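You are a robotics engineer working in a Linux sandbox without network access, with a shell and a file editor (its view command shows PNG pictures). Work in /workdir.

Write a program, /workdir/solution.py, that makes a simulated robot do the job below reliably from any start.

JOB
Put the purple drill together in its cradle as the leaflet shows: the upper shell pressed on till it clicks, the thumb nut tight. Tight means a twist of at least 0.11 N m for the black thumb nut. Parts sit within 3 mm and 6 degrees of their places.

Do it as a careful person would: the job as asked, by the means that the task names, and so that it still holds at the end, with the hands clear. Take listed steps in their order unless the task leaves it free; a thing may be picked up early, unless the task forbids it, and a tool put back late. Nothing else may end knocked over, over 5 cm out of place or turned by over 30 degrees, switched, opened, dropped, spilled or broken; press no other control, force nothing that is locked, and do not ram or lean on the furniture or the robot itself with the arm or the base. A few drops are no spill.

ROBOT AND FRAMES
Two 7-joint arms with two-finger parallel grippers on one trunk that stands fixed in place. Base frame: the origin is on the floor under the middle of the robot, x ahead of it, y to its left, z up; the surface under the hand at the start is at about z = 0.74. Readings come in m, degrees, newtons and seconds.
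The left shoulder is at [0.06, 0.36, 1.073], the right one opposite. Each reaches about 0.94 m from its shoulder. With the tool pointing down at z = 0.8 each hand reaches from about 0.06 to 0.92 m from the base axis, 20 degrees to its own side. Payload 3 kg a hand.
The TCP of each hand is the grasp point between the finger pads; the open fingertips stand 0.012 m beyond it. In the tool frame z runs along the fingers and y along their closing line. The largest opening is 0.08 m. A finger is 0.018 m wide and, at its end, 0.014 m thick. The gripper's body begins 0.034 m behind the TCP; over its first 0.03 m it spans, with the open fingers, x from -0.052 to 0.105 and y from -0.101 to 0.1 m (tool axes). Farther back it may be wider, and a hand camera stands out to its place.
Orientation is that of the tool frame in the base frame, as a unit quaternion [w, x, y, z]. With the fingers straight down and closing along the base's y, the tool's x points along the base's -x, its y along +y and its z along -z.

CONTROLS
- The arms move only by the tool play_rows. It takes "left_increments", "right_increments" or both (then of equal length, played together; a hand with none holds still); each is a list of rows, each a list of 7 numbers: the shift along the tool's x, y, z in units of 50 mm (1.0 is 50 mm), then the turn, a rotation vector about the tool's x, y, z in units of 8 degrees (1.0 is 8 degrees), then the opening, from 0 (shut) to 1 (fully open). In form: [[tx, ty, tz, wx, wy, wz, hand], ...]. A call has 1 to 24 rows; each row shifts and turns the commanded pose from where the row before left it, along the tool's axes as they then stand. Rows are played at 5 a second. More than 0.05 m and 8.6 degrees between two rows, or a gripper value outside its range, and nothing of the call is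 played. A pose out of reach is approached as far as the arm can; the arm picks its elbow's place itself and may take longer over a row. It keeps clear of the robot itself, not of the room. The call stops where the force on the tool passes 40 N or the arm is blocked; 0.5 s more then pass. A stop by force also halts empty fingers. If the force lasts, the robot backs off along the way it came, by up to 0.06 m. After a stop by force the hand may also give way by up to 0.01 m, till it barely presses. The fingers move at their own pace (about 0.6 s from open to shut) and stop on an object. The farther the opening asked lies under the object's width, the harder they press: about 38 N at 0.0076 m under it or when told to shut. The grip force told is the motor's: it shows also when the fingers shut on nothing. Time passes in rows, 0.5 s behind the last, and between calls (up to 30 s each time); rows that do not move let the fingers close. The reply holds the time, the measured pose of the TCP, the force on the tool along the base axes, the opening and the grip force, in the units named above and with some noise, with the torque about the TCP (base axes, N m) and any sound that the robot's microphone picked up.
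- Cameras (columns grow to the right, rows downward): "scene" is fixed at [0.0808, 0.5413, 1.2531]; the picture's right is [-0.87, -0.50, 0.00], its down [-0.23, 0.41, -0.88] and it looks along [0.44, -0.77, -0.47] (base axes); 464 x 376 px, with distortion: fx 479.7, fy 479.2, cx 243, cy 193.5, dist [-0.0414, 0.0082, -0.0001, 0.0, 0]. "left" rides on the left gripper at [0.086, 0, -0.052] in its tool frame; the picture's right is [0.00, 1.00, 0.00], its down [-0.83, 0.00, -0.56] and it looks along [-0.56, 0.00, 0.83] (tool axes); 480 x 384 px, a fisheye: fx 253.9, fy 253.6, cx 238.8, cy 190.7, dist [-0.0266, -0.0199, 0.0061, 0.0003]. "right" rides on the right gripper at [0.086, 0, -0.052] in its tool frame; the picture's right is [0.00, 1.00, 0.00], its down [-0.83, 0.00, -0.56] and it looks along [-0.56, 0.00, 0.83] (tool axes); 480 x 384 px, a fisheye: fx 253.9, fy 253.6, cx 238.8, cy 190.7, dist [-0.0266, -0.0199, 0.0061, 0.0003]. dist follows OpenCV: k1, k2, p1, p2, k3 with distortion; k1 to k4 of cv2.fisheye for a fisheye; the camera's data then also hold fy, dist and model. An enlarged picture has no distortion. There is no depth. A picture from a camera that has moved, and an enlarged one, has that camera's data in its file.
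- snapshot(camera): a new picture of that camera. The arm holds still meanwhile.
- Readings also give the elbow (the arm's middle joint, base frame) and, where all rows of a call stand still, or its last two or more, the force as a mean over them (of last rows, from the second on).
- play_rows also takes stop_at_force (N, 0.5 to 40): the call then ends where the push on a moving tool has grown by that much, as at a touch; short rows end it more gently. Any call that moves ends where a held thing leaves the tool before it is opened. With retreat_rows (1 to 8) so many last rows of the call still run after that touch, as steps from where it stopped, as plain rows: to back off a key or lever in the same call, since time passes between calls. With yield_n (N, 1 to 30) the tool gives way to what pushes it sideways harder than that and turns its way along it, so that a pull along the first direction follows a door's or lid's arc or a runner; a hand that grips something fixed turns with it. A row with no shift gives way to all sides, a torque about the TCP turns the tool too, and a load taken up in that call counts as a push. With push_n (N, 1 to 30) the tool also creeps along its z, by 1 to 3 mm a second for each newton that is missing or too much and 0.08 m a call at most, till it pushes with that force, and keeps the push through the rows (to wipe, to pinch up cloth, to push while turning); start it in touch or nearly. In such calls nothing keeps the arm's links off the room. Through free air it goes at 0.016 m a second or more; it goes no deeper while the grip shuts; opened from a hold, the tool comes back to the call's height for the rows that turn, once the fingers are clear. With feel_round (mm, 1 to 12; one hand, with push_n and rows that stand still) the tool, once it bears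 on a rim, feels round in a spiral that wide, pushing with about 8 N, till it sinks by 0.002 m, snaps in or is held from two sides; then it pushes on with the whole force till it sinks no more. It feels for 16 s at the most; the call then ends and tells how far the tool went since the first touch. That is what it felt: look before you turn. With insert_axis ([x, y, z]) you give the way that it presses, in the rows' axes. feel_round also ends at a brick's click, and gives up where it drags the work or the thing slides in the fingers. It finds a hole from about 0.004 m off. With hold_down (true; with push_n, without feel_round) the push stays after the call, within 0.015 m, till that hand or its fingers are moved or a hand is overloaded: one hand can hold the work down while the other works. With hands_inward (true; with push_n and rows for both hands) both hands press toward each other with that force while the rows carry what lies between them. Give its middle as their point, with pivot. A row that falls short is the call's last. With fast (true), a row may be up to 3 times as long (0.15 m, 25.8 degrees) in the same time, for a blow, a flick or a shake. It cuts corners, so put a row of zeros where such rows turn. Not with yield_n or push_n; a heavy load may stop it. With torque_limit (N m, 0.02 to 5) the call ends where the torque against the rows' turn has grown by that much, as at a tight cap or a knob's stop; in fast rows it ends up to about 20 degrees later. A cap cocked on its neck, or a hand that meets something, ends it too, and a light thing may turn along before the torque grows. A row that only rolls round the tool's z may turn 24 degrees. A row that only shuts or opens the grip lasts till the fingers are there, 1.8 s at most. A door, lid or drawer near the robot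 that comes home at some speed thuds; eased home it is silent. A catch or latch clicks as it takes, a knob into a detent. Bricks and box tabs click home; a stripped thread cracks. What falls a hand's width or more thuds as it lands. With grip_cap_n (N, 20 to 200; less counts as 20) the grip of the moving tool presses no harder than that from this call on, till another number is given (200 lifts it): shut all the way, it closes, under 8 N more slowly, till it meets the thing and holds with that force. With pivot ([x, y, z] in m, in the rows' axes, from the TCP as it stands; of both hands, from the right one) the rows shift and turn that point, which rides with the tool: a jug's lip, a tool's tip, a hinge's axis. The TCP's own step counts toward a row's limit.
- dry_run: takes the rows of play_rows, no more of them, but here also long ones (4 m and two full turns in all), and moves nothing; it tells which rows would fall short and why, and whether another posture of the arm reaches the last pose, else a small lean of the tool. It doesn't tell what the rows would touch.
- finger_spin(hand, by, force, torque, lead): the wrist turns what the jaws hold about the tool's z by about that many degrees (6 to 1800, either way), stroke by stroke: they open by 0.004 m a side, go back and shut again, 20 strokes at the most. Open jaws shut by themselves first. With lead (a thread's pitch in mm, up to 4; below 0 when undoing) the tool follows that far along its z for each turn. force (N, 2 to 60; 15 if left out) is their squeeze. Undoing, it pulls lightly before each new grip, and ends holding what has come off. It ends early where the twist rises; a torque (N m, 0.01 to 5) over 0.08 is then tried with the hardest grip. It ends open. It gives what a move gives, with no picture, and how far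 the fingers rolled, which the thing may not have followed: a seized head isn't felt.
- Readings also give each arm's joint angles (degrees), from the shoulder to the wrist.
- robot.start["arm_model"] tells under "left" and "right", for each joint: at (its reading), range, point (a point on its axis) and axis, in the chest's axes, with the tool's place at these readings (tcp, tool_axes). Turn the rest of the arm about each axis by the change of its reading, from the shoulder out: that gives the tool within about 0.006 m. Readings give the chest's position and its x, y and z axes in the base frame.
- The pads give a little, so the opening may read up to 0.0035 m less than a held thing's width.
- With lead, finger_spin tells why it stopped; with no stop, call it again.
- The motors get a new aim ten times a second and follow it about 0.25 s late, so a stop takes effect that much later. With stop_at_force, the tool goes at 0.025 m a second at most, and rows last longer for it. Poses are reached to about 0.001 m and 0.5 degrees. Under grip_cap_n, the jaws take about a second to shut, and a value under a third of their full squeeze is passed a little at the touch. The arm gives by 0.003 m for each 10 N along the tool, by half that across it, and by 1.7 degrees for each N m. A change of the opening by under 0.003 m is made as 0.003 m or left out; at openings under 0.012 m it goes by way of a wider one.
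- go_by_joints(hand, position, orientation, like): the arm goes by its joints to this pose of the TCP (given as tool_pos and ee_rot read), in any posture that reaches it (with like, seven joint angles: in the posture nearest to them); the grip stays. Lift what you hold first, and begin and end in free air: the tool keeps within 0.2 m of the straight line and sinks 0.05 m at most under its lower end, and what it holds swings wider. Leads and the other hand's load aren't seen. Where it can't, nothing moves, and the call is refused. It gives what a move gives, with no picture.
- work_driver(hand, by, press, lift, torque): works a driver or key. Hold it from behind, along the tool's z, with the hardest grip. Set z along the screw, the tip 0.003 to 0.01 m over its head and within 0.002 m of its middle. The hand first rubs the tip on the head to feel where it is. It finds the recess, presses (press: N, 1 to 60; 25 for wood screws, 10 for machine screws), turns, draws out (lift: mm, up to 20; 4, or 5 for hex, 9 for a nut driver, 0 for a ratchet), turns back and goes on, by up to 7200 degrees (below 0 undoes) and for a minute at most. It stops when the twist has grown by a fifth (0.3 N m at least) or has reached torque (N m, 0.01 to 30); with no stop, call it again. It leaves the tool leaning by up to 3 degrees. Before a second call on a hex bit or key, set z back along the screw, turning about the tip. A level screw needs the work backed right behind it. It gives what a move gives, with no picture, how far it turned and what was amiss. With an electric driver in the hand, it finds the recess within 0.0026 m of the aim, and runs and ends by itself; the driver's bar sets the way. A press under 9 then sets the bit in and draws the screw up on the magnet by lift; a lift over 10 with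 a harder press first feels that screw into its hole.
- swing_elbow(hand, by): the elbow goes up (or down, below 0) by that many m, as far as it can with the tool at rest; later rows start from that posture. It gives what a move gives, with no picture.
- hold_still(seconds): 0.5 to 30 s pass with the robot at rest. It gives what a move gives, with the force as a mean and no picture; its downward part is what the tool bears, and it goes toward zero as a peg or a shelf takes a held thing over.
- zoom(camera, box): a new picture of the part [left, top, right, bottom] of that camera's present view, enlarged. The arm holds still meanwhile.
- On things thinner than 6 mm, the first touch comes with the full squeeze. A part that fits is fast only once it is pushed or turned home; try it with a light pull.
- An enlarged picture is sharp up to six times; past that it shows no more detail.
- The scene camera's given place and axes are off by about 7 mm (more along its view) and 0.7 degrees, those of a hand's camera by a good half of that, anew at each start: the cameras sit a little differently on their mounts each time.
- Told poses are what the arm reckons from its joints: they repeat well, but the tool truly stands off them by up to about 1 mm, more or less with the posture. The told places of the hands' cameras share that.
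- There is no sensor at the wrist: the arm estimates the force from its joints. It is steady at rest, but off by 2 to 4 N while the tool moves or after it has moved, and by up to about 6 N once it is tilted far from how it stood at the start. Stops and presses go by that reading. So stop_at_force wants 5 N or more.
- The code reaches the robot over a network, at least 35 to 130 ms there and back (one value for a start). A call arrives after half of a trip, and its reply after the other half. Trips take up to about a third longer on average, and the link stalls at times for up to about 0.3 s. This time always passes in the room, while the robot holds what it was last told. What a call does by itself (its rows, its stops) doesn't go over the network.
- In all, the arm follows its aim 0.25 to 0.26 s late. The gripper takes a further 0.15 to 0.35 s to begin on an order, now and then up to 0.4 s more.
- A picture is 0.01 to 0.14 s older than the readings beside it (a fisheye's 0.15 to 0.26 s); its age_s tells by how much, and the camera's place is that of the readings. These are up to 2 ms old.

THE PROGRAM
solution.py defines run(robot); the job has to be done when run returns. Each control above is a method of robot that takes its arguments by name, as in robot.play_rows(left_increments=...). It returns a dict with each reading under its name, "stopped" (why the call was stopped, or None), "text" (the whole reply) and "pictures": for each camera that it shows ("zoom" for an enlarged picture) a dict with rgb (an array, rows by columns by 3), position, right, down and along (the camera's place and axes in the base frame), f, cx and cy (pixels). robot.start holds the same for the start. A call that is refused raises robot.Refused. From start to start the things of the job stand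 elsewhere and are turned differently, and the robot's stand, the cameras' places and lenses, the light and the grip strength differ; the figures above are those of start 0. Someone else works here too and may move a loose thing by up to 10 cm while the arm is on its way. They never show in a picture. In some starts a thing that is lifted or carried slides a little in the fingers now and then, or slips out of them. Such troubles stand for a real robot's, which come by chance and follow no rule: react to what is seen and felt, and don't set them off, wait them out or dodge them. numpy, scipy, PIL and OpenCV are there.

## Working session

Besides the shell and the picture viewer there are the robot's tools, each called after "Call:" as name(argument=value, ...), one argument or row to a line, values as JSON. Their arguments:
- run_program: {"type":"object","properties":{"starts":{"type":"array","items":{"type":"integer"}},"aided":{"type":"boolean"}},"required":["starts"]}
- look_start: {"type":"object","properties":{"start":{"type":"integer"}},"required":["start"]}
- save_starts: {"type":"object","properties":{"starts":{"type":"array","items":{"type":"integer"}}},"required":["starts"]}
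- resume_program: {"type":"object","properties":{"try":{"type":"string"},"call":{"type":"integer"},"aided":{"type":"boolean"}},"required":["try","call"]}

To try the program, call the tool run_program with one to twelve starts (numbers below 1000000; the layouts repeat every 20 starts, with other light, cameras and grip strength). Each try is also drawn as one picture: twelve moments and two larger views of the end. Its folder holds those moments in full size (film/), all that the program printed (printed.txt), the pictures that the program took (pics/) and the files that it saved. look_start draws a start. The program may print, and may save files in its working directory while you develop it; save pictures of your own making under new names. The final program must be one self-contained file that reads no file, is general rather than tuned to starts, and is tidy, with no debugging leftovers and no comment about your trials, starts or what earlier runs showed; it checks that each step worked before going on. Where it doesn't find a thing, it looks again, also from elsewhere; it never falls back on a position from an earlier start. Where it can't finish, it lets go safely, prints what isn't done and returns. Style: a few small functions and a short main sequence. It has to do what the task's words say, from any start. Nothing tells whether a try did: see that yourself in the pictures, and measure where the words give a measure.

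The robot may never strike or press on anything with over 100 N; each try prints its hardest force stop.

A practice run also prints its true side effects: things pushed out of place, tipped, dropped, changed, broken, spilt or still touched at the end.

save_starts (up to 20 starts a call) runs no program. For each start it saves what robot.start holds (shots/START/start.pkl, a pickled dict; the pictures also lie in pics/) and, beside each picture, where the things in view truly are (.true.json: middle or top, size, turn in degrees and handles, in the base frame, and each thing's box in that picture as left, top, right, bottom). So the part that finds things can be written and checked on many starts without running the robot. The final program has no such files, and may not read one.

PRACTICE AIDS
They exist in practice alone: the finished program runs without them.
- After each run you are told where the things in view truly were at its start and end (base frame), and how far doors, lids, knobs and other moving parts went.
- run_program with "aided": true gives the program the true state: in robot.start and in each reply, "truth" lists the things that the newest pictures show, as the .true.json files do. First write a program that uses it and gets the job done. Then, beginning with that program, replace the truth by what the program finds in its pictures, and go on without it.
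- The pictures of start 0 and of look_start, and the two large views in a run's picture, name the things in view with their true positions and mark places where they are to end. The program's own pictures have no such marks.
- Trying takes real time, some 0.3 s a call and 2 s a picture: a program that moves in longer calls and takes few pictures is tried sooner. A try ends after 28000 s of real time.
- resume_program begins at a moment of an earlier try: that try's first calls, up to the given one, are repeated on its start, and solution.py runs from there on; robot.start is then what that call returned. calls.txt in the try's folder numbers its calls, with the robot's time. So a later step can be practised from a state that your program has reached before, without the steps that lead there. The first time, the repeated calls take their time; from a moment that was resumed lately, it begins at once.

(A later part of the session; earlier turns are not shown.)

```bash
cd /workdir && cat src/z_dev.py; cat mk sm lg2 lg3 sub.py; cat t6.py
```

```text
# ======== development wrapper (not part of the final program)
import time as _t, pickle as _pk, functools as _ft, traceback as _tb
_L=open('log.txt','w'); _S=dict(n=0,truth={},depth=0,bench=None,t0=_t.time(),k=0)
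np.set_printoptions(precision=1,suppress=True,linewidth=200)
def _log(*a): print('  '*_S['depth']+' '.join(str(x) for x in a),file=_L,flush=True)
_KEY={'gearbox':('drill gearbox',(0,0,0)),'motor':('drill motor',(0,0,0)),'trigger switch':('trigger switch',(14,0,0)),'direction slider':('direction slider',(0,0,0)),'speed board':('speed control board',(0,0,0)),'work light':('work light',(5,0,0)),'contact block':('contact block',(0,-7.5,0)),'upper shell':('upper drill shell',(0,0,14.5)),'bit holder':('bit holder',(0,0,0)),'thumb nut':('black thumb nut',(0,0,0))}
def _p(pose): return None if pose is None else unframe(pose)
def _tr(part,pose):
    k,o=_KEY[part.name]; t=_S['truth'].get(k)
    if t is None or pose is None: return ''
    return f"err {moved(pose,np.array(o,float))-1000*np.array(t['centre'])} yaw {(np.degrees(np.arctan2(pose[1,0],pose[0,0]))-t['yaw']+180)%360-180:.1f} tilt {t['tilt']}"
class _Rb:
    def __init__(s,r): s.r=r; s.start=r.start; s.Refused=r.Refused
    def __getattr__(s,name):
        f=getattr(s.r,name)
        def g(**k):
            _S['n']+=1; rep=f(**k)
            if rep.get('truth'):
                tr=rep['truth']; tr=tr['things'] if isinstance(tr,dict) else tr
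                _S['truth'].update({t['name']:t for t in tr})
            o={a:b for a,b in k.items() if 'increments' not in a and a not in('seconds','camera','box','insert_axis') and name!='swing_elbow'}
            extra=[l for l in rep['text'].split('\n') if any(w in l.lower() for w in('heard',))]
            if rep['stopped'] or (o and name!='dry_run') or extra:
                sd='left' if 'left_increments' in k or k.get('hand')=='left' else 'right'
                _log(f"#{_S['n']}",name,o,'STOP:',rep['stopped'] and rep['stopped'].split('): ')[-1][:70],'F',rep.get(sd+'_wrist_force'),'pos',rep.get(sd+'_tool_pos'),'op',rep.get(sd+'_opening'),extra)
                if 'feel_round' in k or name=='finger_spin': _log('    TEXT',' | '.join(l for l in rep['text'].split('\n') if not l.startswith(('left_','right_','chest','clock')))[:600])
            return rep
        return g
def _wrap(name,after=None,owner=None):
    f=getattr(owner,name) if owner else globals()[name]
    def g(*a,**k):
        if not after: _log(f"#{_S['n']} [{_t.time()-_S['t0']:.0f}s]",name,*[x.name for x in a if isinstance(x,Part)]); _S['depth']+=1
        try: r=f(*a,**k)
        except Mishap as e:
            if not after: _log('!!',type(e).__name__,e)
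            raise
        finally:
            if not after: _S['depth']-=1
        if after: after(r,*a,**k)
        return r
    setattr(owner,name,g) if owner else globals().__setitem__(name,g)
def _overlay(view,shape,poses):
    im=np.clip(view.image,0,255).astype(np.uint8)[:,:,::-1].copy()
    for p,c in zip(poses,[(255,255,0),(0,0,255)]):
        P,_=shape.edges_from(moved(inv(p),view.pose[:3,3]))
        for u in np.round(view.pixels(moved(p,P))).astype(int):
            if (u>=0).all() and u[0]<im.shape[1] and u[1]<im.shape[0]: im[u[1],u[0]]=c
    return im
def _fit(r,shape,pose,views,slack,*a,**k):
    _S.setdefault('fits',[]).append(r); _S['view']=views[-1]
    if slack is ON_TABLE or slack is ANY_HEIGHT or _S.get('quiet'): return
    nm=[n for n,v in globals().items() if v is shape][0]; _S['k']+=1
    _log(f"#{_S['n']} fit{_S['k']}",nm,'moved',unframe(inv(pose)@r[0]),f'merit {r[1]:.2f}')
    cv2.imwrite(f"fit{_S['k']:03d}.jpg",_overlay(views[-1],shape,[r[0]]),[1,92])
def _search(r,shape,*a,**k):
    nm=[n for n,v in globals().items() if v is shape][0]
    _log(f"#{_S['n']} search",nm,[(round(float(m),2),_p(p)[[0,1,5]]) for m,p in r[:3]])
def _desc(p):
    z=p.grip[:3,:3].T@[0,0,-1]
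    return f'{p.arm.side} cost {p.cost:.0f} pitch {np.degrees(np.arcsin(z[0])):.0f} roll {np.degrees(np.arcsin(z[1])):.0f} w {p.width:.0f} open {p.opening or 0:.0f} lift {p.lift} {p.action} goal {_p(p.goal)}'
def _quiet(name,owner):
    f=getattr(owner,name)
    def g(*a,**k):
        _S['quiet']=True
        try: return f(*a,**k)
        finally: _S['quiet']=False
    setattr(owner,name,g)
_wrap('fit',_fit); _wrap('search',_search); _quiet('calibrate',Bench)
_wrap('spot',lambda r,b,part,*a,**k:_log('spot',part.name,_p(r),_tr(part,r)),Bench)
_wrap('calibrate',lambda r,b,arm:_log('cal',arm.side,np.round(unframe(arm.camera_error),2).tolist(),np.round(unframe(arm.shell),2).tolist()),Bench)
_wrap('choose',lambda r,*a,**k:_log('plan',_desc(r)))
_wrap('settle',lambda r,arm,goal,*a,**k:_log(f"#{_S['n']} settle",unframe(inv(goal)@arm.pose)),Arm)
_wrap('take',lambda r,b,part,plan:_log('held vs plan',unframe(plan.grip@plan.arm.held),'opening',plan.arm.opening,_tr(part,part.pose)))
def _insp(b,arm,part):
    _S['quiet']=True; _S['fits']=[]
    try: _in(b,arm,part)
    finally:
        _S['quiet']=False
        F=_S['fits']; _S['k']+=1; v=_S['view']; seat=arm.shell@frame(*part.seat)
        _log(f"#{_S['n']} inspect{_S['k']}",part.name,unframe(inv(seat)@part.pose),round(float(max(f[1] for f in F)),2),'' if sits(part,arm.shell,part.proud) else 'NOTSIT',_tr(part,part.pose))
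        cv2.imwrite(f"fit{_S['k']:03d}.jpg",_overlay(v,part.shape,[part.pose]),[1,92])
_in=inspect; inspect=_insp
_wrap('raise_elbow',lambda r,arm:r or _log('FLIPPED',arm.reply[arm.side+'_joint angles']),Arm)
_wrap('lower',lambda r,b,part,plan:_log('lowered',unframe(inv(plan.goal)@plan.arm.pose@plan.arm.held),'lift',plan.lift))
for _n in 'place take put_in set_down nudge let_go recover press press_shut tighten withdraw'.split(): _wrap(_n)
_wrap('locate',None,Bench); _wrap('unwind',None,Arm)
_mh=measure_hold
def measure_hold(b,arm):
    was=arm.seemed; _S['quiet']=True; _S['fits']=[]
    try: r=_mh(b,arm)
    finally: _S['quiet']=False
    F=_S['fits']; _S['k']+=1; v=_S['view']; best=max(F,key=lambda f:f[1]+0.02*(f is F[0]))
    _log(f"#{_S['n']} hold{_S['k']}",'SLID' if r else 'same',unframe(inv(v.tool)@best[0]@inv(was)),arm.load.name,'shift',round(float(seen_shift(arm.load.shape,v.tool@was,best[0],v,b.solids(arm.load))),2),[round(float(f[1]),2) for f in F],'op',round(arm.opening,1))
    cv2.imwrite(f"fit{_S['k']:03d}.jpg",_overlay(v,arm.load.shape,[v.tool@arm.seemed]),[1,92]); return r
_sg=sight
def sight(b,arm,part):
    was=part.pose; _S['quiet']=True; _S['fits']=[]
    try: _sg(b,arm,part)
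    finally:
        _S['quiet']=False; F=_S['fits']; _S['k']+=1; best=max(F,key=lambda f:f[1]+0.02*(f is F[0]))
        _log(f"#{_S['n']} sight{_S['k']}",unframe(inv(was)@best[0]),[round(float(f[1]),2) for f in F],_tr(part,best[0]))
        cv2.imwrite(f"fit{_S['k']:03d}.jpg",_overlay(_S['view'],part.shape,[best[0]]),[1,92])
_rg=recognise
def recognise(shape,rests,charts,others,guesses=()):
    _S['quiet']=True; _S['fits']=[]
    try: r=_rg(shape,rests,charts,others,guesses)
    finally: _S['quiet']=False
    R=r; r=R[0] if R else None
    _S['k']+=1; m=[f[1] for f in _S['fits'] if f[0] is r]
    _log(f"#{_S['n']} recognise{_S['k']}",_p(r),np.round(m,2).tolist())
    ims=[cv2.resize(_overlay(c.view,shape,[] if r is None else [r]),(400,400)) for c in charts]
    cv2.imwrite(f"fit{_S['k']:03d}.jpg",np.hstack(ims),[1,92]); return R
_wrap('identify',lambda r,b,part,*a:_log('FOUND' if r else 'not here',part.name,_p(part.pose),'tilt',part.pose is not None and round(tilt_of(part.pose)),'upset',part.upset,_tr(part,part.pose)),Bench)
_wrap('find',None,Bench)
def _save(r,b,*a):
    st=dict(n=_S['n'],b={k:v for k,v in vars(b).items() if k not in('robot','arms','parts')},parts=[{k:v for k,v in vars(p).items() if k not in ('shape','grips','seat','entry','drop','turns','name','tried_grips')} for p in b.parts],
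            arms=[{k:v for k,v in vars(a).items() if k not in('robot','reply','load')} for a in b.arms])
    _pk.dump(st,open(f"state{_S['n']:04d}.pkl",'wb')); _log('CHECKPOINT',_S['n'])
_wrap('place',_save); _wrap('explore',_save,Bench)
def _restore(robot,path):
    st=_pk.load(open(path,'rb')); b=Bench.__new__(Bench); vars(b).update(st['b']); b.robot=robot; b.parts=drill_parts(); b.arms=[]
    for p,v in zip(b.parts,st['parts']): vars(p).update(v)
    for v in st['arms']:
        a=Arm.__new__(Arm); vars(a).update(v); a.robot=robot; a.load=None; b.arms.append(a)
    _S['n']=st['n']; return b
_run=run
def run(robot):
    try: (globals().get('_resume') or _run)(_Rb(robot))
    except Exception: _log(_tb.format_exc()); print(_tb.format_exc()[-600:])
    _log('END',_S['n'],f"{_t.time()-_S['t0']:.0f}s")
#!/bin/bash
cd /workdir; cat src/[a-f]_*.py src/z_dev.py $1 > solution.py; python -c "import ast;ast.parse(open('solution.py').read())"
#!/usr/bin/env python
import sys,glob,re
for d in sorted(glob.glob(f'/workdir/runs/{sys.argv[1]}*'),key=lambda d:int(d.split('start')[1])):
    try: L=open(d+'/log.txt').read().split('\n')
    except OSError: print(d,'no log'); continue
    out=[]; n=0
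    for l in L:
        s=l.strip(); m=re.match(r'#(\d+)',s)
        if m: n=m.group(1)
        if s.startswith('!!'):
            t=f'#{n} '+re.sub(r'!! Mishap |stopped in row \d+ \(\w+ hand\): |; the commanded.*','',s)[:90]
            if not out or out[-1]!=t: out.append(t)
        elif s.startswith(('LOST','FLIP','Traceback','END','NOTE','not here')) or 'Error' in s: out.append(s[:120])
        elif s.startswith('FOUND'): out.append(re.sub(r'\[.*?\] ','',s,count=1)[:110])
        elif ' SLID ' in s: out.append(s.split(' [0.')[0].split(' op ')[0] if False else re.sub(r' \[[0-9., ]*\] op.*','',s))
        elif 'NOTSIT' in s: out.append(s[:110])
        elif s.startswith('plan') and (int(s.split()[3].replace('inf','999'))>60 or ' push ' in s): out.append(f'#{n} '+s.split('goal')[0])
        elif re.search(r"stop_at_force': (7|9|11)} STOP: the force",s): out.append(f'#{n} touch')
    print('==',d.split('/')[-1],' | '.join(out))
#!/bin/bash
# lg2 RUN_start from to : compact log
awk -v a=$2 -v b=$3 '{ if (match($0,/#[0-9]+/)) n=substr($0,RSTART+1,RLENGTH-1)+0; if (n>=a && n<=b) print }' runs/$1/log.txt | grep -v "settle\|search\|let_go\|locate\|STOP: None\| find \|fit[0-9]* .* moved\|held vs\| same \| recover\|\] place\|\] take\|\] set_down\|\] put_in" | sed 's/^ *//; s/  */ /g; s/\[ /[/g; s/-0\. /0 /g; s/ 0\. / 0 /g' | uniq | cut -c1-${4:-190}
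#!/bin/bash
awk -v a=$2 -v b=$3 '{ if (match($0,/#[0-9]+/)) n=substr($0,RSTART+1,RLENGTH-1)+0; if (n>=a && n<=b) print }' runs/$1/log.txt | grep -v "settle\|search\|let_go\|locate\|STOP: None\| find \| recover\|\] take\|\] set_down\|\] put_in\|CHECKP" | sed 's/^ *//; s/  */ /g; s/\[ /[/g; s/-0\. /0 /g; s/ 0\. / 0 /g; s/play_rows {.stop_at_force.: \([0-9]*\)} STOP.*F \[/touch\1 F [/; /hold[0-9]/s/ \[0\.[0-9., ]*\] op/ op/; /sight[0-9]/s/\] \[\(0\.[0-9]*\)[0-9., ]*\]/] \1/' | uniq | cut -c1-${4:-150}
def sub(f,a,b):
    f='/workdir/src/'+[x for x in __import__('os').listdir('/workdir/src') if x.startswith(f)][0]
    s=open(f).read(); assert s.count(a)==1,(f,a,s.count(a)); open(f,'w').write(s.replace(a,b))
def between(f,a,b,new):
    f='/workdir/src/'+[x for x in __import__('os').listdir('/workdir/src') if x.startswith(f)][0]
    s=open(f).read(); i=s.index(a); j=s.index(b,i) if b else len(s); open(f,'w').write(s[:i]+new+s[j:])
from dev import *
import sys
KEY=['drill gearbox','drill motor','trigger switch','direction slider','speed control board','work light','contact block','upper drill shell','bit holder','black thumb nut']
CL=pickle.load(open('tmp/clutter.pkl','rb'))
class Rb: pass
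def bench_of(s):
    r=Rb(); r.start=pickle.load(open(f'shots/{s}/start.pkl','rb')); b=Bench(r); V,T=survey(s)
    b.shell=T['lower drill shell']; b.stand=T['direction slider']; b.clutter=CL[s]
    for a in b.arms: a.shell=b.shell
    for p,k in zip(b.parts,KEY): p.pose=T[k]
    return b
def desc(p,m):
    z=(m.pose@p.grip)[:3,:3].T@[0,0,-1]
    o=f'{p.arm.side[0].upper()}{p.cost:.0f}'+(f' p{-np.degrees(np.arcsin(z[0])):.0f}' if abs(z[0])>.01 else '')+(f' r{np.degrees(np.arcsin(z[1])):.0f}' if abs(z[1])>.01 else '')
    if p.action=='push': return o+f' PUSH{(p.goal-m.pose)[:2,3].round()}'
    return o+(f' l{p.lift}' if p.lift else '')+(f' s{(p.opening-p.width)/2:.1f}' if p.opening-p.width<7.9 else '')
def simulate(b,o):
    t0=time.time(); ok=True
    for part in b.parts:
        o+='|'
        try:
            for k in range(8):
                aside=in_the_way(b); m=aside or part
                p=choose(b,m,aside is None); d=desc(p,m); m.pose=p.goal
                if p.cost>25 or p.action!='seat': o+=m.name.split()[-1][:3]+' '+d
                if p.action=='seat': break
                o+=' >> '
            else: o+='LOOP'; ok=False
        except Mishap: o+=m.name+' NONE'; ok=False
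        part.pose=b.shell@frame(*part.seat); part.seated=True
    print(o,f'{time.time()-t0:.0f}s',flush=True); return ok
if __name__=='__main__':
  for s in map(int,sys.argv[1:]): simulate(bench_of(s),f'{s:2d}')
```

```bash
cd /workdir && sed -n 128,232p src/e_bench.py; ./sm 027; cat dev.py rp.py
```

```text
        self.table = pose[2, 3] - SHELL_HEIGHT

    def explore(self):
        """Find the cradle, the parts and whatever else stands about."""
        for arm in self.arms:
            arm.raise_elbow()
        for shift in (0, 0), (-60, 90), (40, -90):
            views = self.survey(shift)
            matches = search(LOWER_SHELL, [self.upright(LOWER_SHELL)], self.charts(views), [], slack=(6, 6, 8, 0.3, 0.3, 5))
            if matches:
                break
        else:
            raise Mishap('the cradle was not found')
        self.shell = raised(matches[0][1], self.table + SHELL_HEIGHT - matches[0][1][2, 3])
        self.clutter = clutter(self.charts(views), self.solids(), self.table, self.shell[0, 3] + 120)
        for arm in self.arms[::-1]:
            self.calibrate(arm)
        charts = self.charts(views)
        for part in sorted(self.parts, key=lambda part: -part.shape.length):
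            part.pose = self.spot(part, charts)
        for part in self.parts:
            if part.pose is None:
                self.find(part)
        self.clutter = clutter(charts, self.solids(), self.table, self.shell[0, 3] + 120)

    def spot(self, part, charts, guesses=()):
        """Where these charts show the part standing upright on the table (the slider in its stand), or None."""
        shape, stand = part.shape, self.stand
        if shape is SLIDER:
            shape, self.stand = SLIDER_IN_STAND, None
        matches = search(shape, [self.upright(shape)], charts, self.solids(part), guesses)
        self.stand = matches[0][1] if matches and shape is SLIDER_IN_STAND else stand
        return matches[0][1] if matches else None

    def sweeps(self, part):
        """Views of the place where the part was, then of the whole table."""
        if part.pose is not None:
            yield [self.look_down(self.nearer_arm(part.pose[:3, 3]), part.pose[:3, 3])]
        for shift in (-50, 80), (30, -70):
            yield self.survey(shift)

    def find(self, part):
        """Search for the part, however it may lie, on the table or on the drill."""
        rests = [raised(rest, self.table) for rest in part.rests()]
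        guesses = [] if part.pose is None else [(0, part.pose)]
        for charts in map(self.charts, self.sweeps(part)):
            if part.shape is SLIDER:
                self.spot(part, charts)
            matches, places = search(part.shape, at_any_height(rests), charts, self.solids(part), slack=ANY_HEIGHT), []
            for _, pose in matches[:1] + guesses + matches[1:]:
                if all(norm(pose[:2, 3] - place[:2]) > 25 for place in places):
                    places.append(pose[:3, 3])
            if any(self.identify(part, place, rests) for place in places[:4]):
                return
            guesses = []
        raise Mishap(f'the {part.name} was not found')

    def identify(self, part, place, rests):
        """See this place from three sides. If the part is there, note how it lies."""
        arm, reach = self.nearer_arm(place), part.shape.length / 2 + 30
        around = box(-reach, reach, -reach, reach, 0, 0) + place
        views = [self.look_down(arm, place, reach + 10, 250), *(self.look_at(arm, around, yaw, 28, 215) for yaw in (110, 0))]
        poses = recognise(part.shape, rests, self.charts(views), self.solids(part), [] if part.pose is None else [part.pose])
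        pose = next((pose for pose in poses if self.borne(part, pose)), None)
        if pose is None:
            return False
        pose = min((pose @ same for same in part.likenesses()), key=tilt_of)
        up = np.eye(3)[np.abs(pose[2, :3]).argmax()] * np.sign(pose[2, :3])
        if pose[2, :3] @ up > np.cos(np.radians(5)):
            pose = pose @ frame(0, 0, 0, *np.degrees(np.cross(up, pose[2, :3])))
            gap = part.shape.bottom(pose) - self.table
            pose = raised(pose, -gap if gap < 1.2 else 0)
        part.pose, part.upset = pose, not self.stands(part, pose)
        return True

    def locate(self, part):
        """Measure the part from close above, and search for it if it is no longer as it was."""
        was = part.pose
        if not part.upset:
            view = self.look_down(self.nearer_arm(was[:3, 3]), was[:3, 3], part.shape.length / 2 + 35, 240)
            pose = self.spot(part, self.charts([view]), [was, was @ frame(rz=180)])
            if pose is not None and apart(was, pose)[0] < 15:
                part.pose = pose
                return
        self.find(part)


def calibrated(arm, views, pose):
    """Correct the camera's place on the hand by its views of the lower shell. Returns the shell's pose and the merit."""
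    shifts = sorted(product(range(-18, 19, 2), range(-18, 19, 2), range(-24, 25, 4)), key=norm)
    seemed = [best_fit(LOWER_SHELL, [frame(*view.pose[:3, :3] @ shift) @ pose for shift in shifts], view,
                       (8, 8, 8, 0.5, 0.5, 1.5), step=2.5)[0] for view in views]

    def misfit(v):
        gaps = [(view.told @ frame(*v[6:]) @ inv(view.pose) @ seen - pose @ frame(*v[:6]))[:3, 3]
                for view, seen in zip(views, seemed)]
        return np.r_[np.ravel(gaps), v / [9, 9, 3, 0.01, 0.01, 0.01, 4, 4, 8, 0.4, 0.4, 0.4]]

    best = least_squares(misfit, np.zeros(12), loss='soft_l1').x
    arm.camera_error = frame(*best[6:])
    return fit(LOWER_SHELL, pose @ frame(*best[:6]), views, (3, 3, 3, 0.3, 0.3, 1), width=2, calibrate=True)


# ---------------------------------------------------------------- choosing a grip

== 027_start1 #164 plan right cost 40 pitch -30 roll 17 w 0 open 0 lift 0 push  | FOUND contact block tilt 0 upset False err [-0.   0.4  0.5] yaw 0.1 tilt 0 | #436 touch | END 656 961s
== 027_start5 #201 hold13 SLID [-0.1 -0.6  1.5 -3.4  0.  -0.4] motor shift 1.35 | #251 hold19 SLID [  2.1  -0.1  11.1  -0.8 -13.7   0.2] trigger switch shift 12.06 | #467 touch | #470 hold50 SLID [ 0.4 -0.   0.4 -0.1 -4.  -0.4] upper shell shift 4.02 | END 619 808s
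== 027_start12 #125 plan right cost 44 pitch 30 roll 9 w 0 open 0 lift 0 push  | FOUND work light tilt 0 upset False err [-0.5  0.1 -0.5] yaw 0.2 tilt 0 | #259 hold17 SLID [ 0.3  0.  -0.9  0.6 -1.   0.2] motor shift 1.17 | #272 plan left cost 73 pitch 6 roll -18 w 36 open 44 lift 16 seat  | #400 hold34 SLID [ 2.1 -0.1 -0.8 -0.4 -3.1  0.3] direction slider shift 0.81 | #406 touch | #491 the right arm was stopped: the held thing left the tool | FOUND work light tilt 0 upset False err [-0.3  0.5 -0.5] yaw 0.1 tilt 0 | #712 touch | #713 touch | #713 the fingers met something on their way in | FOUND thumb nut tilt 0 upset False err [-0.4 -0.4 -0.5] yaw 48.9 tilt 0 | #753 touch | #754 touch | #754 the fingers met something on their way in | FOUND thumb nut tilt 0 upset False err [-0.3 -0.4 -0.5] yaw -89.7 tilt 0 | #796 touch | #797 touch | #797 the fingers met something on their way in | FOUND thumb nut tilt 0 upset False err [-0.4 -0.4 -0.5] yaw -87.3 tilt 0 | END 887 1244s
== 027_start13 #206 plan left cost 62 pitch 6 roll 12 w 36 open 48 lift 13 seat  | #410 hold43 SLID [-1.3 -0.   0.2  0.   3.3 -0. ] work light shift 0.84 | END 677 858s
== 027_start18 #148 hold6 SLID [-2.3 -0.   0.3 -0.  -1.7 -0. ] speed board shift 1.66 | #166 plan left cost 62 pitch -15 roll -0 w 0 open 0 lift 0 push  | FOUND work light tilt 0 upset False err [ 0.1  0.4 -0.5] yaw -0.7 tilt 0 | #285 touch | #414 hold34 SLID [ 3.8  0.1 -0.7  0.3 -6.7  0.3] direction slider shift 0.97 | #414 the direction slider has slid too far in the fingers | FOUND direction slider tilt 90 upset True err [-0.6 -0.1 -0. ] yaw 0.3 tilt 90 | FOUND direction slider tilt 0 upset False err [ 0.2 -0.5 -0.5] yaw -179.7 tilt 180 | FOUND direction slider tilt 0 upset False err [ 0.2 -0.4 -0.5] yaw 0.4 tilt 180 | #616 inspect54 speed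 board [-0.1 -2.6  1.8 -1.6 -1.3 -0.3] 0.82 NOTSIT err [-2.7 -0.7  1.3] yaw 179.6 tilt 0 | #621 touch | #667 touch | #678 touch | #691 touch | #707 touch | #715 touch | #723 touch | #728 touch | #744 touch | #760 touch | #776 touch | END 1015 1240s
== 027_start19 #125 plan right cost 89 pitch -30 roll 9 w 0 open 0 lift 0 push  | FOUND gearbox tilt 0 upset False err [ 0.4 -1.1  0.6] yaw -0.8 tilt 0 | #160 plan right cost 69 pitch 18 roll 11 w 44 open 49 lift 0 set down  | #167 touch | #180 hold7 SLID [-0.5  0.4  0.4 -0.3  2.   0.8] gearbox shift 0.93 | #258 the right arm was stopped: the held thing left the tool | FOUND motor tilt 0 upset False err [ 0.3 -0.4  0.7] yaw -0.4 tilt 180 | #393 hold35 SLID [-0.   0.2  1.1  0.7 -1.   0.1] direction slider shift 0.98 | #455 touch | #511 hold51 SLID [ 0.8 -0.1  3.  -0.2  0.6 -0.5] work light shift 3.09 | FOUND contact block tilt 0 upset False err [ 0.8 -0.   0.4] yaw -0.3 tilt 0 | #623 touch | #626 hold65 SLID [-0.2 -0.1  0.3  0.   1.6 -0. ] upper shell shift 1.03 | #639 touch | #655 touch | #671 touch | #687 touch | #825 inspect85 thumb nut [ 2.7 -0.3  3.9  0.1 -0.7  0.5] 0.58 NOTSIT err [ 0.4 -1.1  1.1] yaw -9.9 tilt 0 | #831 inspect86 thumb nut [ 2.5 -0.4  1.7 -0.2 -0.6  0.4] 0.56 NOTSIT err [ 0.4 -0.9  0.9] yaw 168.0 tilt 0 | END 843 1184s
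import glob,pickle,cv2,numpy as np,time
from mont import mont
for f in sorted(glob.glob('/workdir/src/[a-e]_*.py')): exec(compile(open(f).read(),f,'exec'))
class FakeArm:
    blinds=Arm.blinds
    def __init__(s,side='right'):
        s.side=side; s.camera_error=np.eye(4); s.opening=80; s.mat=None
        M=np.eye(4); a=np.array([-.562,0,.827]); a/=norm(a); r=np.array([0,1.,0]); M[:3,:3]=np.array([r,np.cross(a,r),a]).T; M[:3,3]=86.3,0,-52; s.mount=M
NAMES={'drill gearbox':(GEARBOX,(0,0,22)),'drill motor':(MOTOR,(0,0,18)),'trigger switch':(TRIGGER,(-14,0,12)),'direction slider':(SLIDER_IN_STAND,(0,0,29)),'speed control board':(BOARD,(0,0,11)),'work light':(LIGHT,(-5,0,10)),'contact block':(CONTACTS,(0,7.5,11)),'upper drill shell':(UPPER_SHELL,(0,0,0)),'bit holder':(HOLDER,(0,0,6)),'black thumb nut':(NUT,(0,0,9)),'lower drill shell':(LOWER_SHELL,(0,0,38)),'slider stand':(STAND,(0,0,29))}
def tpose(t):
    sh,o=NAMES[t['name']]
    return frame(1000*t['centre'][0],1000*t['centre'][1],740,rz=t['yaw'])@frame(*o)
def overlay(view,items,scale=1):
    im=np.clip(view.image,0,255).astype(np.uint8)[:,:,::-1].copy()
    if scale!=1: im=cv2.resize(im,None,fx=scale,fy=scale,interpolation=cv2.INTER_CUBIC)
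    for sh,p in items:
        P,_=sh.edges_from(moved(inv(p),view.pose[:3,3]))
        for u in (view.pixels(moved(p,P))+.5)*scale-.5:
            u=np.round(u).astype(int)
            if (u>=0).all() and u[0]<im.shape[1] and u[1]<im.shape[0]: im[u[1],u[0]]=(255,255,0)
    return im
def survey(s,D=[]):
    if not D: D.append(pickle.load(open('/workdir/tmp/survey.pkl','rb')))
    out,T=D[0][s]; A={k:FakeArm(k) for k in('left','right')}
    if s==13: T['lower drill shell']=dict(name='lower drill shell',centre=[.621,-.103,.79],yaw=-90)
    return [View(A[k],p) for k,p,xy in out],{k:tpose(t) for k,t in T.items() if k in NAMES}
import json
def picture(f):
    j=json.load(open(f[:-4]+'.json')); j=j.get('camera',j) if isinstance(j.get('camera'),dict) else j
    p=dict(j); p['rgb']=cv2.imread(f)[:,:,::-1]
    if 'f' not in p: p['f']=p['fx']
    return p
def drop(f):
    d=pickle.load(open(f,'rb')); a=FakeArm(d['side']); a.camera_error=d['err']; a.mount=d['mount']; V=[]
    for x in d['views']:
        v=View.__new__(View); vars(v).update(x); v.image=v.image.astype(np.float32); v.arm=a; v.fingers=a.blinds(v.tool); V.append(v)
    return d,V
"offline replay helpers"
from dev import *
import __main__, glob, json
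from pic import pic
class _R: pass
def bench_at(run,call):
    fs=sorted(glob.glob(f'/workdir/runs/{run}/state*.pkl')); f=([x for x in fs if int(x[-8:-4])<=call] or fs[:1])[-1]
    st=pickle.load(open(f,'rb')); b=Bench.__new__(Bench); vars(b).update(st['b']); b.parts=drill_parts(); b.arms=[]
    for p,v in zip(b.parts,st['parts']): vars(p).update({k:x for k,x in v.items() if k in('pose','upset','seated')})
    for v in st['arms']:
        a=Arm.__new__(Arm); vars(a).update(v); a.load=None; b.arms.append(a)
    return b
def view_at(b,run,call,side,opening=None):
    arm=[a for a in b.arms if a.side[0]==side[0]][0]
    if opening is not None: arm.opening=opening
    return View(arm,picture(pic(run,call)))
```

```bash
cd /workdir && cp -r src src_bak5 && grep -h "cal " runs/027*/log.txt; grep -h "^ *cal " runs/02[3-6]*/log.txt | head -40; grep -n "arm.shell\|\.shell" src/*.py | grep -v "bench.shell\|self.shell" 
```

```text
cal left [-1.59, 2.61, -1.09, -0.11, 0.49, 0.23] [671.43, 46.5, 779.67, 0.1, -0.05, -89.8]
cal right [-5.53, 3.13, 0.87, -0.05, -0.0, -0.04] [670.83, 47.81, 779.52, 0.15, -0.04, -90.13]
cal left [-0.55, 3.33, 1.97, 0.29, -0.27, 0.01] [770.21, -2.31, 779.12, -0.06, 0.05, -90.02]
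cal right [0.89, -1.37, 4.45, -0.23, 0.01, -0.11] [770.59, -2.64, 778.51, -0.03, 0.15, -90.21]
cal left [1.25, 1.94, -7.77, -0.07, 0.67, 0.24] [620.44, -102.48, 779.67, -0.17, -0.02, -89.34]
cal right [-0.58, -2.76, -0.42, 0.32, -0.16, -0.04] [620.86, -103.19, 778.34, 0.03, 0.06, -89.95]
cal left [4.33, 1.11, -9.67, 0.13, -0.2, 0.08] [671.43, 46.84, 780.06, 0.17, -0.12, -90.34]
cal right [0.25, -1.34, -3.51, -0.29, 0.57, 0.25] [670.43, 47.11, 778.5, 0.06, 0.03, -90.14]
cal left [-1.47, 0.91, -5.36, 0.05, 0.22, 0.1] [719.46, -2.37, 778.43, -0.03, 0.06, -90.28]
cal right [-5.1, -1.46, -4.07, -0.32, -0.49, 0.02] [720.94, -2.92, 779.4, 0.03, 0.0, -90.39]
cal left [2.18, 1.6, -4.68, -0.13, 0.0, 0.03] [669.85, 47.59, 779.33, -0.09, 0.06, -90.34]
cal right [-0.37, -1.08, -13.91, -0.11, -0.32, 0.85] [670.44, 47.41, 778.99, -0.01, 0.06, -90.25]
cal left [1.4, 0.28, -1.28, -0.37, 0.32, -0.61] [620.57, -2.91, 779.34, 0.14, -0.07, -90.04]
cal right [-0.6, -1.83, -2.42, 0.11, -0.02, 0.08] [620.95, -2.43, 778.68, 0.16, -0.07, -90.04]
cal left [2.85, 2.35, -5.42, -0.14, 0.14, 0.31] [721.28, 47.08, 779.61, -0.05, 0.06, -89.82]
cal right [3.67, 0.44, 5.19, 0.04, 0.03, -0.11] [720.42, 46.4, 779.07, -0.07, 0.11, -90.07]
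cal left [1.85, 1.48, -4.27, -0.13, 0.12, -0.08] [669.83, 47.57, 778.98, -0.07, 0.07, -90.19]
cal right [-0.55, -1.07, -13.6, -0.04, -0.25, 0.79] [670.54, 47.44, 778.75, -0.05, 0.09, -90.16]
cal left [0.42, 1.02, -0.76, -0.03, -0.12, 0.05] [671.23, -52.49, 779.56, 0.04, 0.08, -90.22]
cal right [2.52, -4.97, 0.27, -0.17, 0.09, 0.57] [670.05, -52.46, 778.79, 0.05, 0.1, -90.19]
cal left [-1.35, -0.19, -2.25, 0.0, 0.09, 0.47] [670.82, 46.97, 779.38, 0.09, 0.02, -90.09]
cal right [1.03, 3.89, 0.94, 0.16, -0.12, -0.09] [670.57, 47.7, 778.79, 0.03, 0.09, -89.99]
cal left [-2.46, 1.86, 9.93, -0.06, -0.08, 0.11] [621.26, -1.98, 779.3, 0.06, 0.02, -89.84]
cal right [-2.35, -1.96, 7.65, 0.12, 0.02, 0.11] [620.48, -3.08, 778.87, -0.02, 0.12, -90.01]
cal left [-1.54, 2.52, -1.09, -0.12, 0.44, 0.43] [671.45, 46.55, 779.7, 0.07, -0.05, -90.02]
cal right [-5.32, 3.11, 0.97, -0.05, -0.09, 0.05] [670.79, 47.76, 779.37, 0.14, -0.01, -90.25]
cal left [-0.5, 3.32, 1.46, 0.22, -0.29, -0.03] [770.11, -2.3, 779.48, -0.04, 0.02, -89.98]
cal right [0.96, -1.32, 4.37, -0.23, 0.02, -0.21] [770.55, -2.61, 778.65, -0.04, 0.13, -90.1]
cal left [3.96, 0.89, -9.53, 0.1, -0.06, -0.08] [671.5, 46.81, 779.8, 0.19, -0.12, -90.13]
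cal right [0.05, -1.26, -3.69, -0.32, 0.64, 0.22] [670.39, 47.0, 778.7, 0.08, -0.04, -90.1]
cal left [-1.51, 1.12, -5.42, 0.09, 0.26, 0.02] [719.44, -2.44, 778.68, -0.12, 0.09, -90.19]
cal right [-5.55, -1.81, -3.74, -0.34, -0.36, -0.07] [720.91, -2.93, 779.01, 0.01, 0.01, -90.26]
cal left [0.96, 1.63, -7.28, -0.1, 0.77, 0.11] [620.45, -102.58, 779.24, -0.18, 0.15, -89.17]
cal right [-0.27, -2.96, -0.29, 0.28, -0.21, -0.08] [620.97, -103.28, 778.12, 0.08, 0.02, -89.93]
cal left [4.2, -2.3, -1.94, -0.42, 0.05, 0.03] [670.03, -3.33, 779.01, -0.07, 0.04, -90.25]
cal right [3.66, 0.12, -8.46, 0.29, -0.51, 0.03] [670.42, -2.46, 778.39, -0.0, 0.03, -90.18]
cal left [0.95, 0.42, -1.35, -0.35, 0.5, -0.81] [620.76, -2.86, 779.47, 0.12, -0.08, -89.78]
cal right [-0.71, -1.72, -2.51, 0.13, -0.02, 0.0] [620.91, -2.42, 778.72, 0.13, -0.06, -89.97]
cal left [1.94, 1.63, -4.49, -0.12, 0.05, 0.09] [669.87, 47.6, 779.21, -0.05, 0.08, -90.37]
cal right [-0.54, -1.19, -13.75, -0.07, -0.25, 0.79] [670.44, 47.45, 778.85, -0.05, 0.09, -90.17]
cal left [0.92, 1.96, -7.52, -0.05, 0.79, 0.1] [620.33, -102.55, 779.56, -0.17, 0.06, -89.16]
cal right [-0.6, -2.7, -0.36, 0.35, -0.07, -0.27] [620.96, -103.25, 778.24, -0.01, -0.04, -89.7]
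cal left [5.47, 1.89, -6.91, -0.16, -0.07, -0.33] [621.14, 97.73, 779.47, 0.05, -0.01, -89.93]
cal right [5.06, -0.33, 1.91, -0.16, 0.34, -0.06] [620.38, 97.2, 779.19, -0.03, 0.08, -90.0]
src/e_bench.py:381:    seats = [plan.arm.shell @ frame(*part.seat, rz=turn) for turn in part.turns]
src/f_job.py:125:    view = arm.look(ring(*plan.goal[:2, 3], arm.shell[2, 3], max(55, part.shape.length / 2)))
src/f_job.py:126:    shell = fit(LOWER_SHELL, arm.shell, [view], (0.7, 0.7, 0.3, 0.05, 0.05, 0.2), bench.solids(shell=False), 0.8)[0]
src/f_job.py:127:    return replace(plan, goal=shell @ inv(arm.shell) @ plan.goal)
src/f_job.py:157:    seat = arm.shell @ frame(*part.seat)
src/f_job.py:175:    choices = [(arm, tool_pose(moved(arm.shell, point), yaw)) for arm in bench.arms for yaw in range(0, 360, 15)]
src/f_job.py:200:    if not sits(part, arm.shell, part.proud) and not part.proud:
src/f_job.py:201:        points = moved(inv(arm.shell) @ part.pose, part.shape.skin)
src/f_job.py:204:    if not sits(part, arm.shell, part.proud):
src/f_job.py:237:        if any(ear.heard_click for ear in bench.arms) and sits(shell, arm.shell, 0):
src/f_job.py:249:        height = (nut.pose - arm.shell)[2, 3] - nut.seat[2]
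src/z_dev.py:72:_wrap('calibrate',lambda r,b,arm:_log('cal',arm.side,np.round(unframe(arm.camera_error),2).tolist(),np.round(unframe(arm.shell),2).tolist()),Bench)
src/z_dev.py:81:        F=_S['fits']; _S['k']+=1; v=_S['view']; seat=arm.shell@frame(*part.seat)
src/z_dev.py:82:        _log(f"#{_S['n']} inspect{_S['k']}",part.name,unframe(inv(seat)@part.pose),round(float(max(f[1] for f in F)),2),'' if sits(part,arm.shell,part.proud) else 'NOTSIT',_tr(part,part.pose))
```

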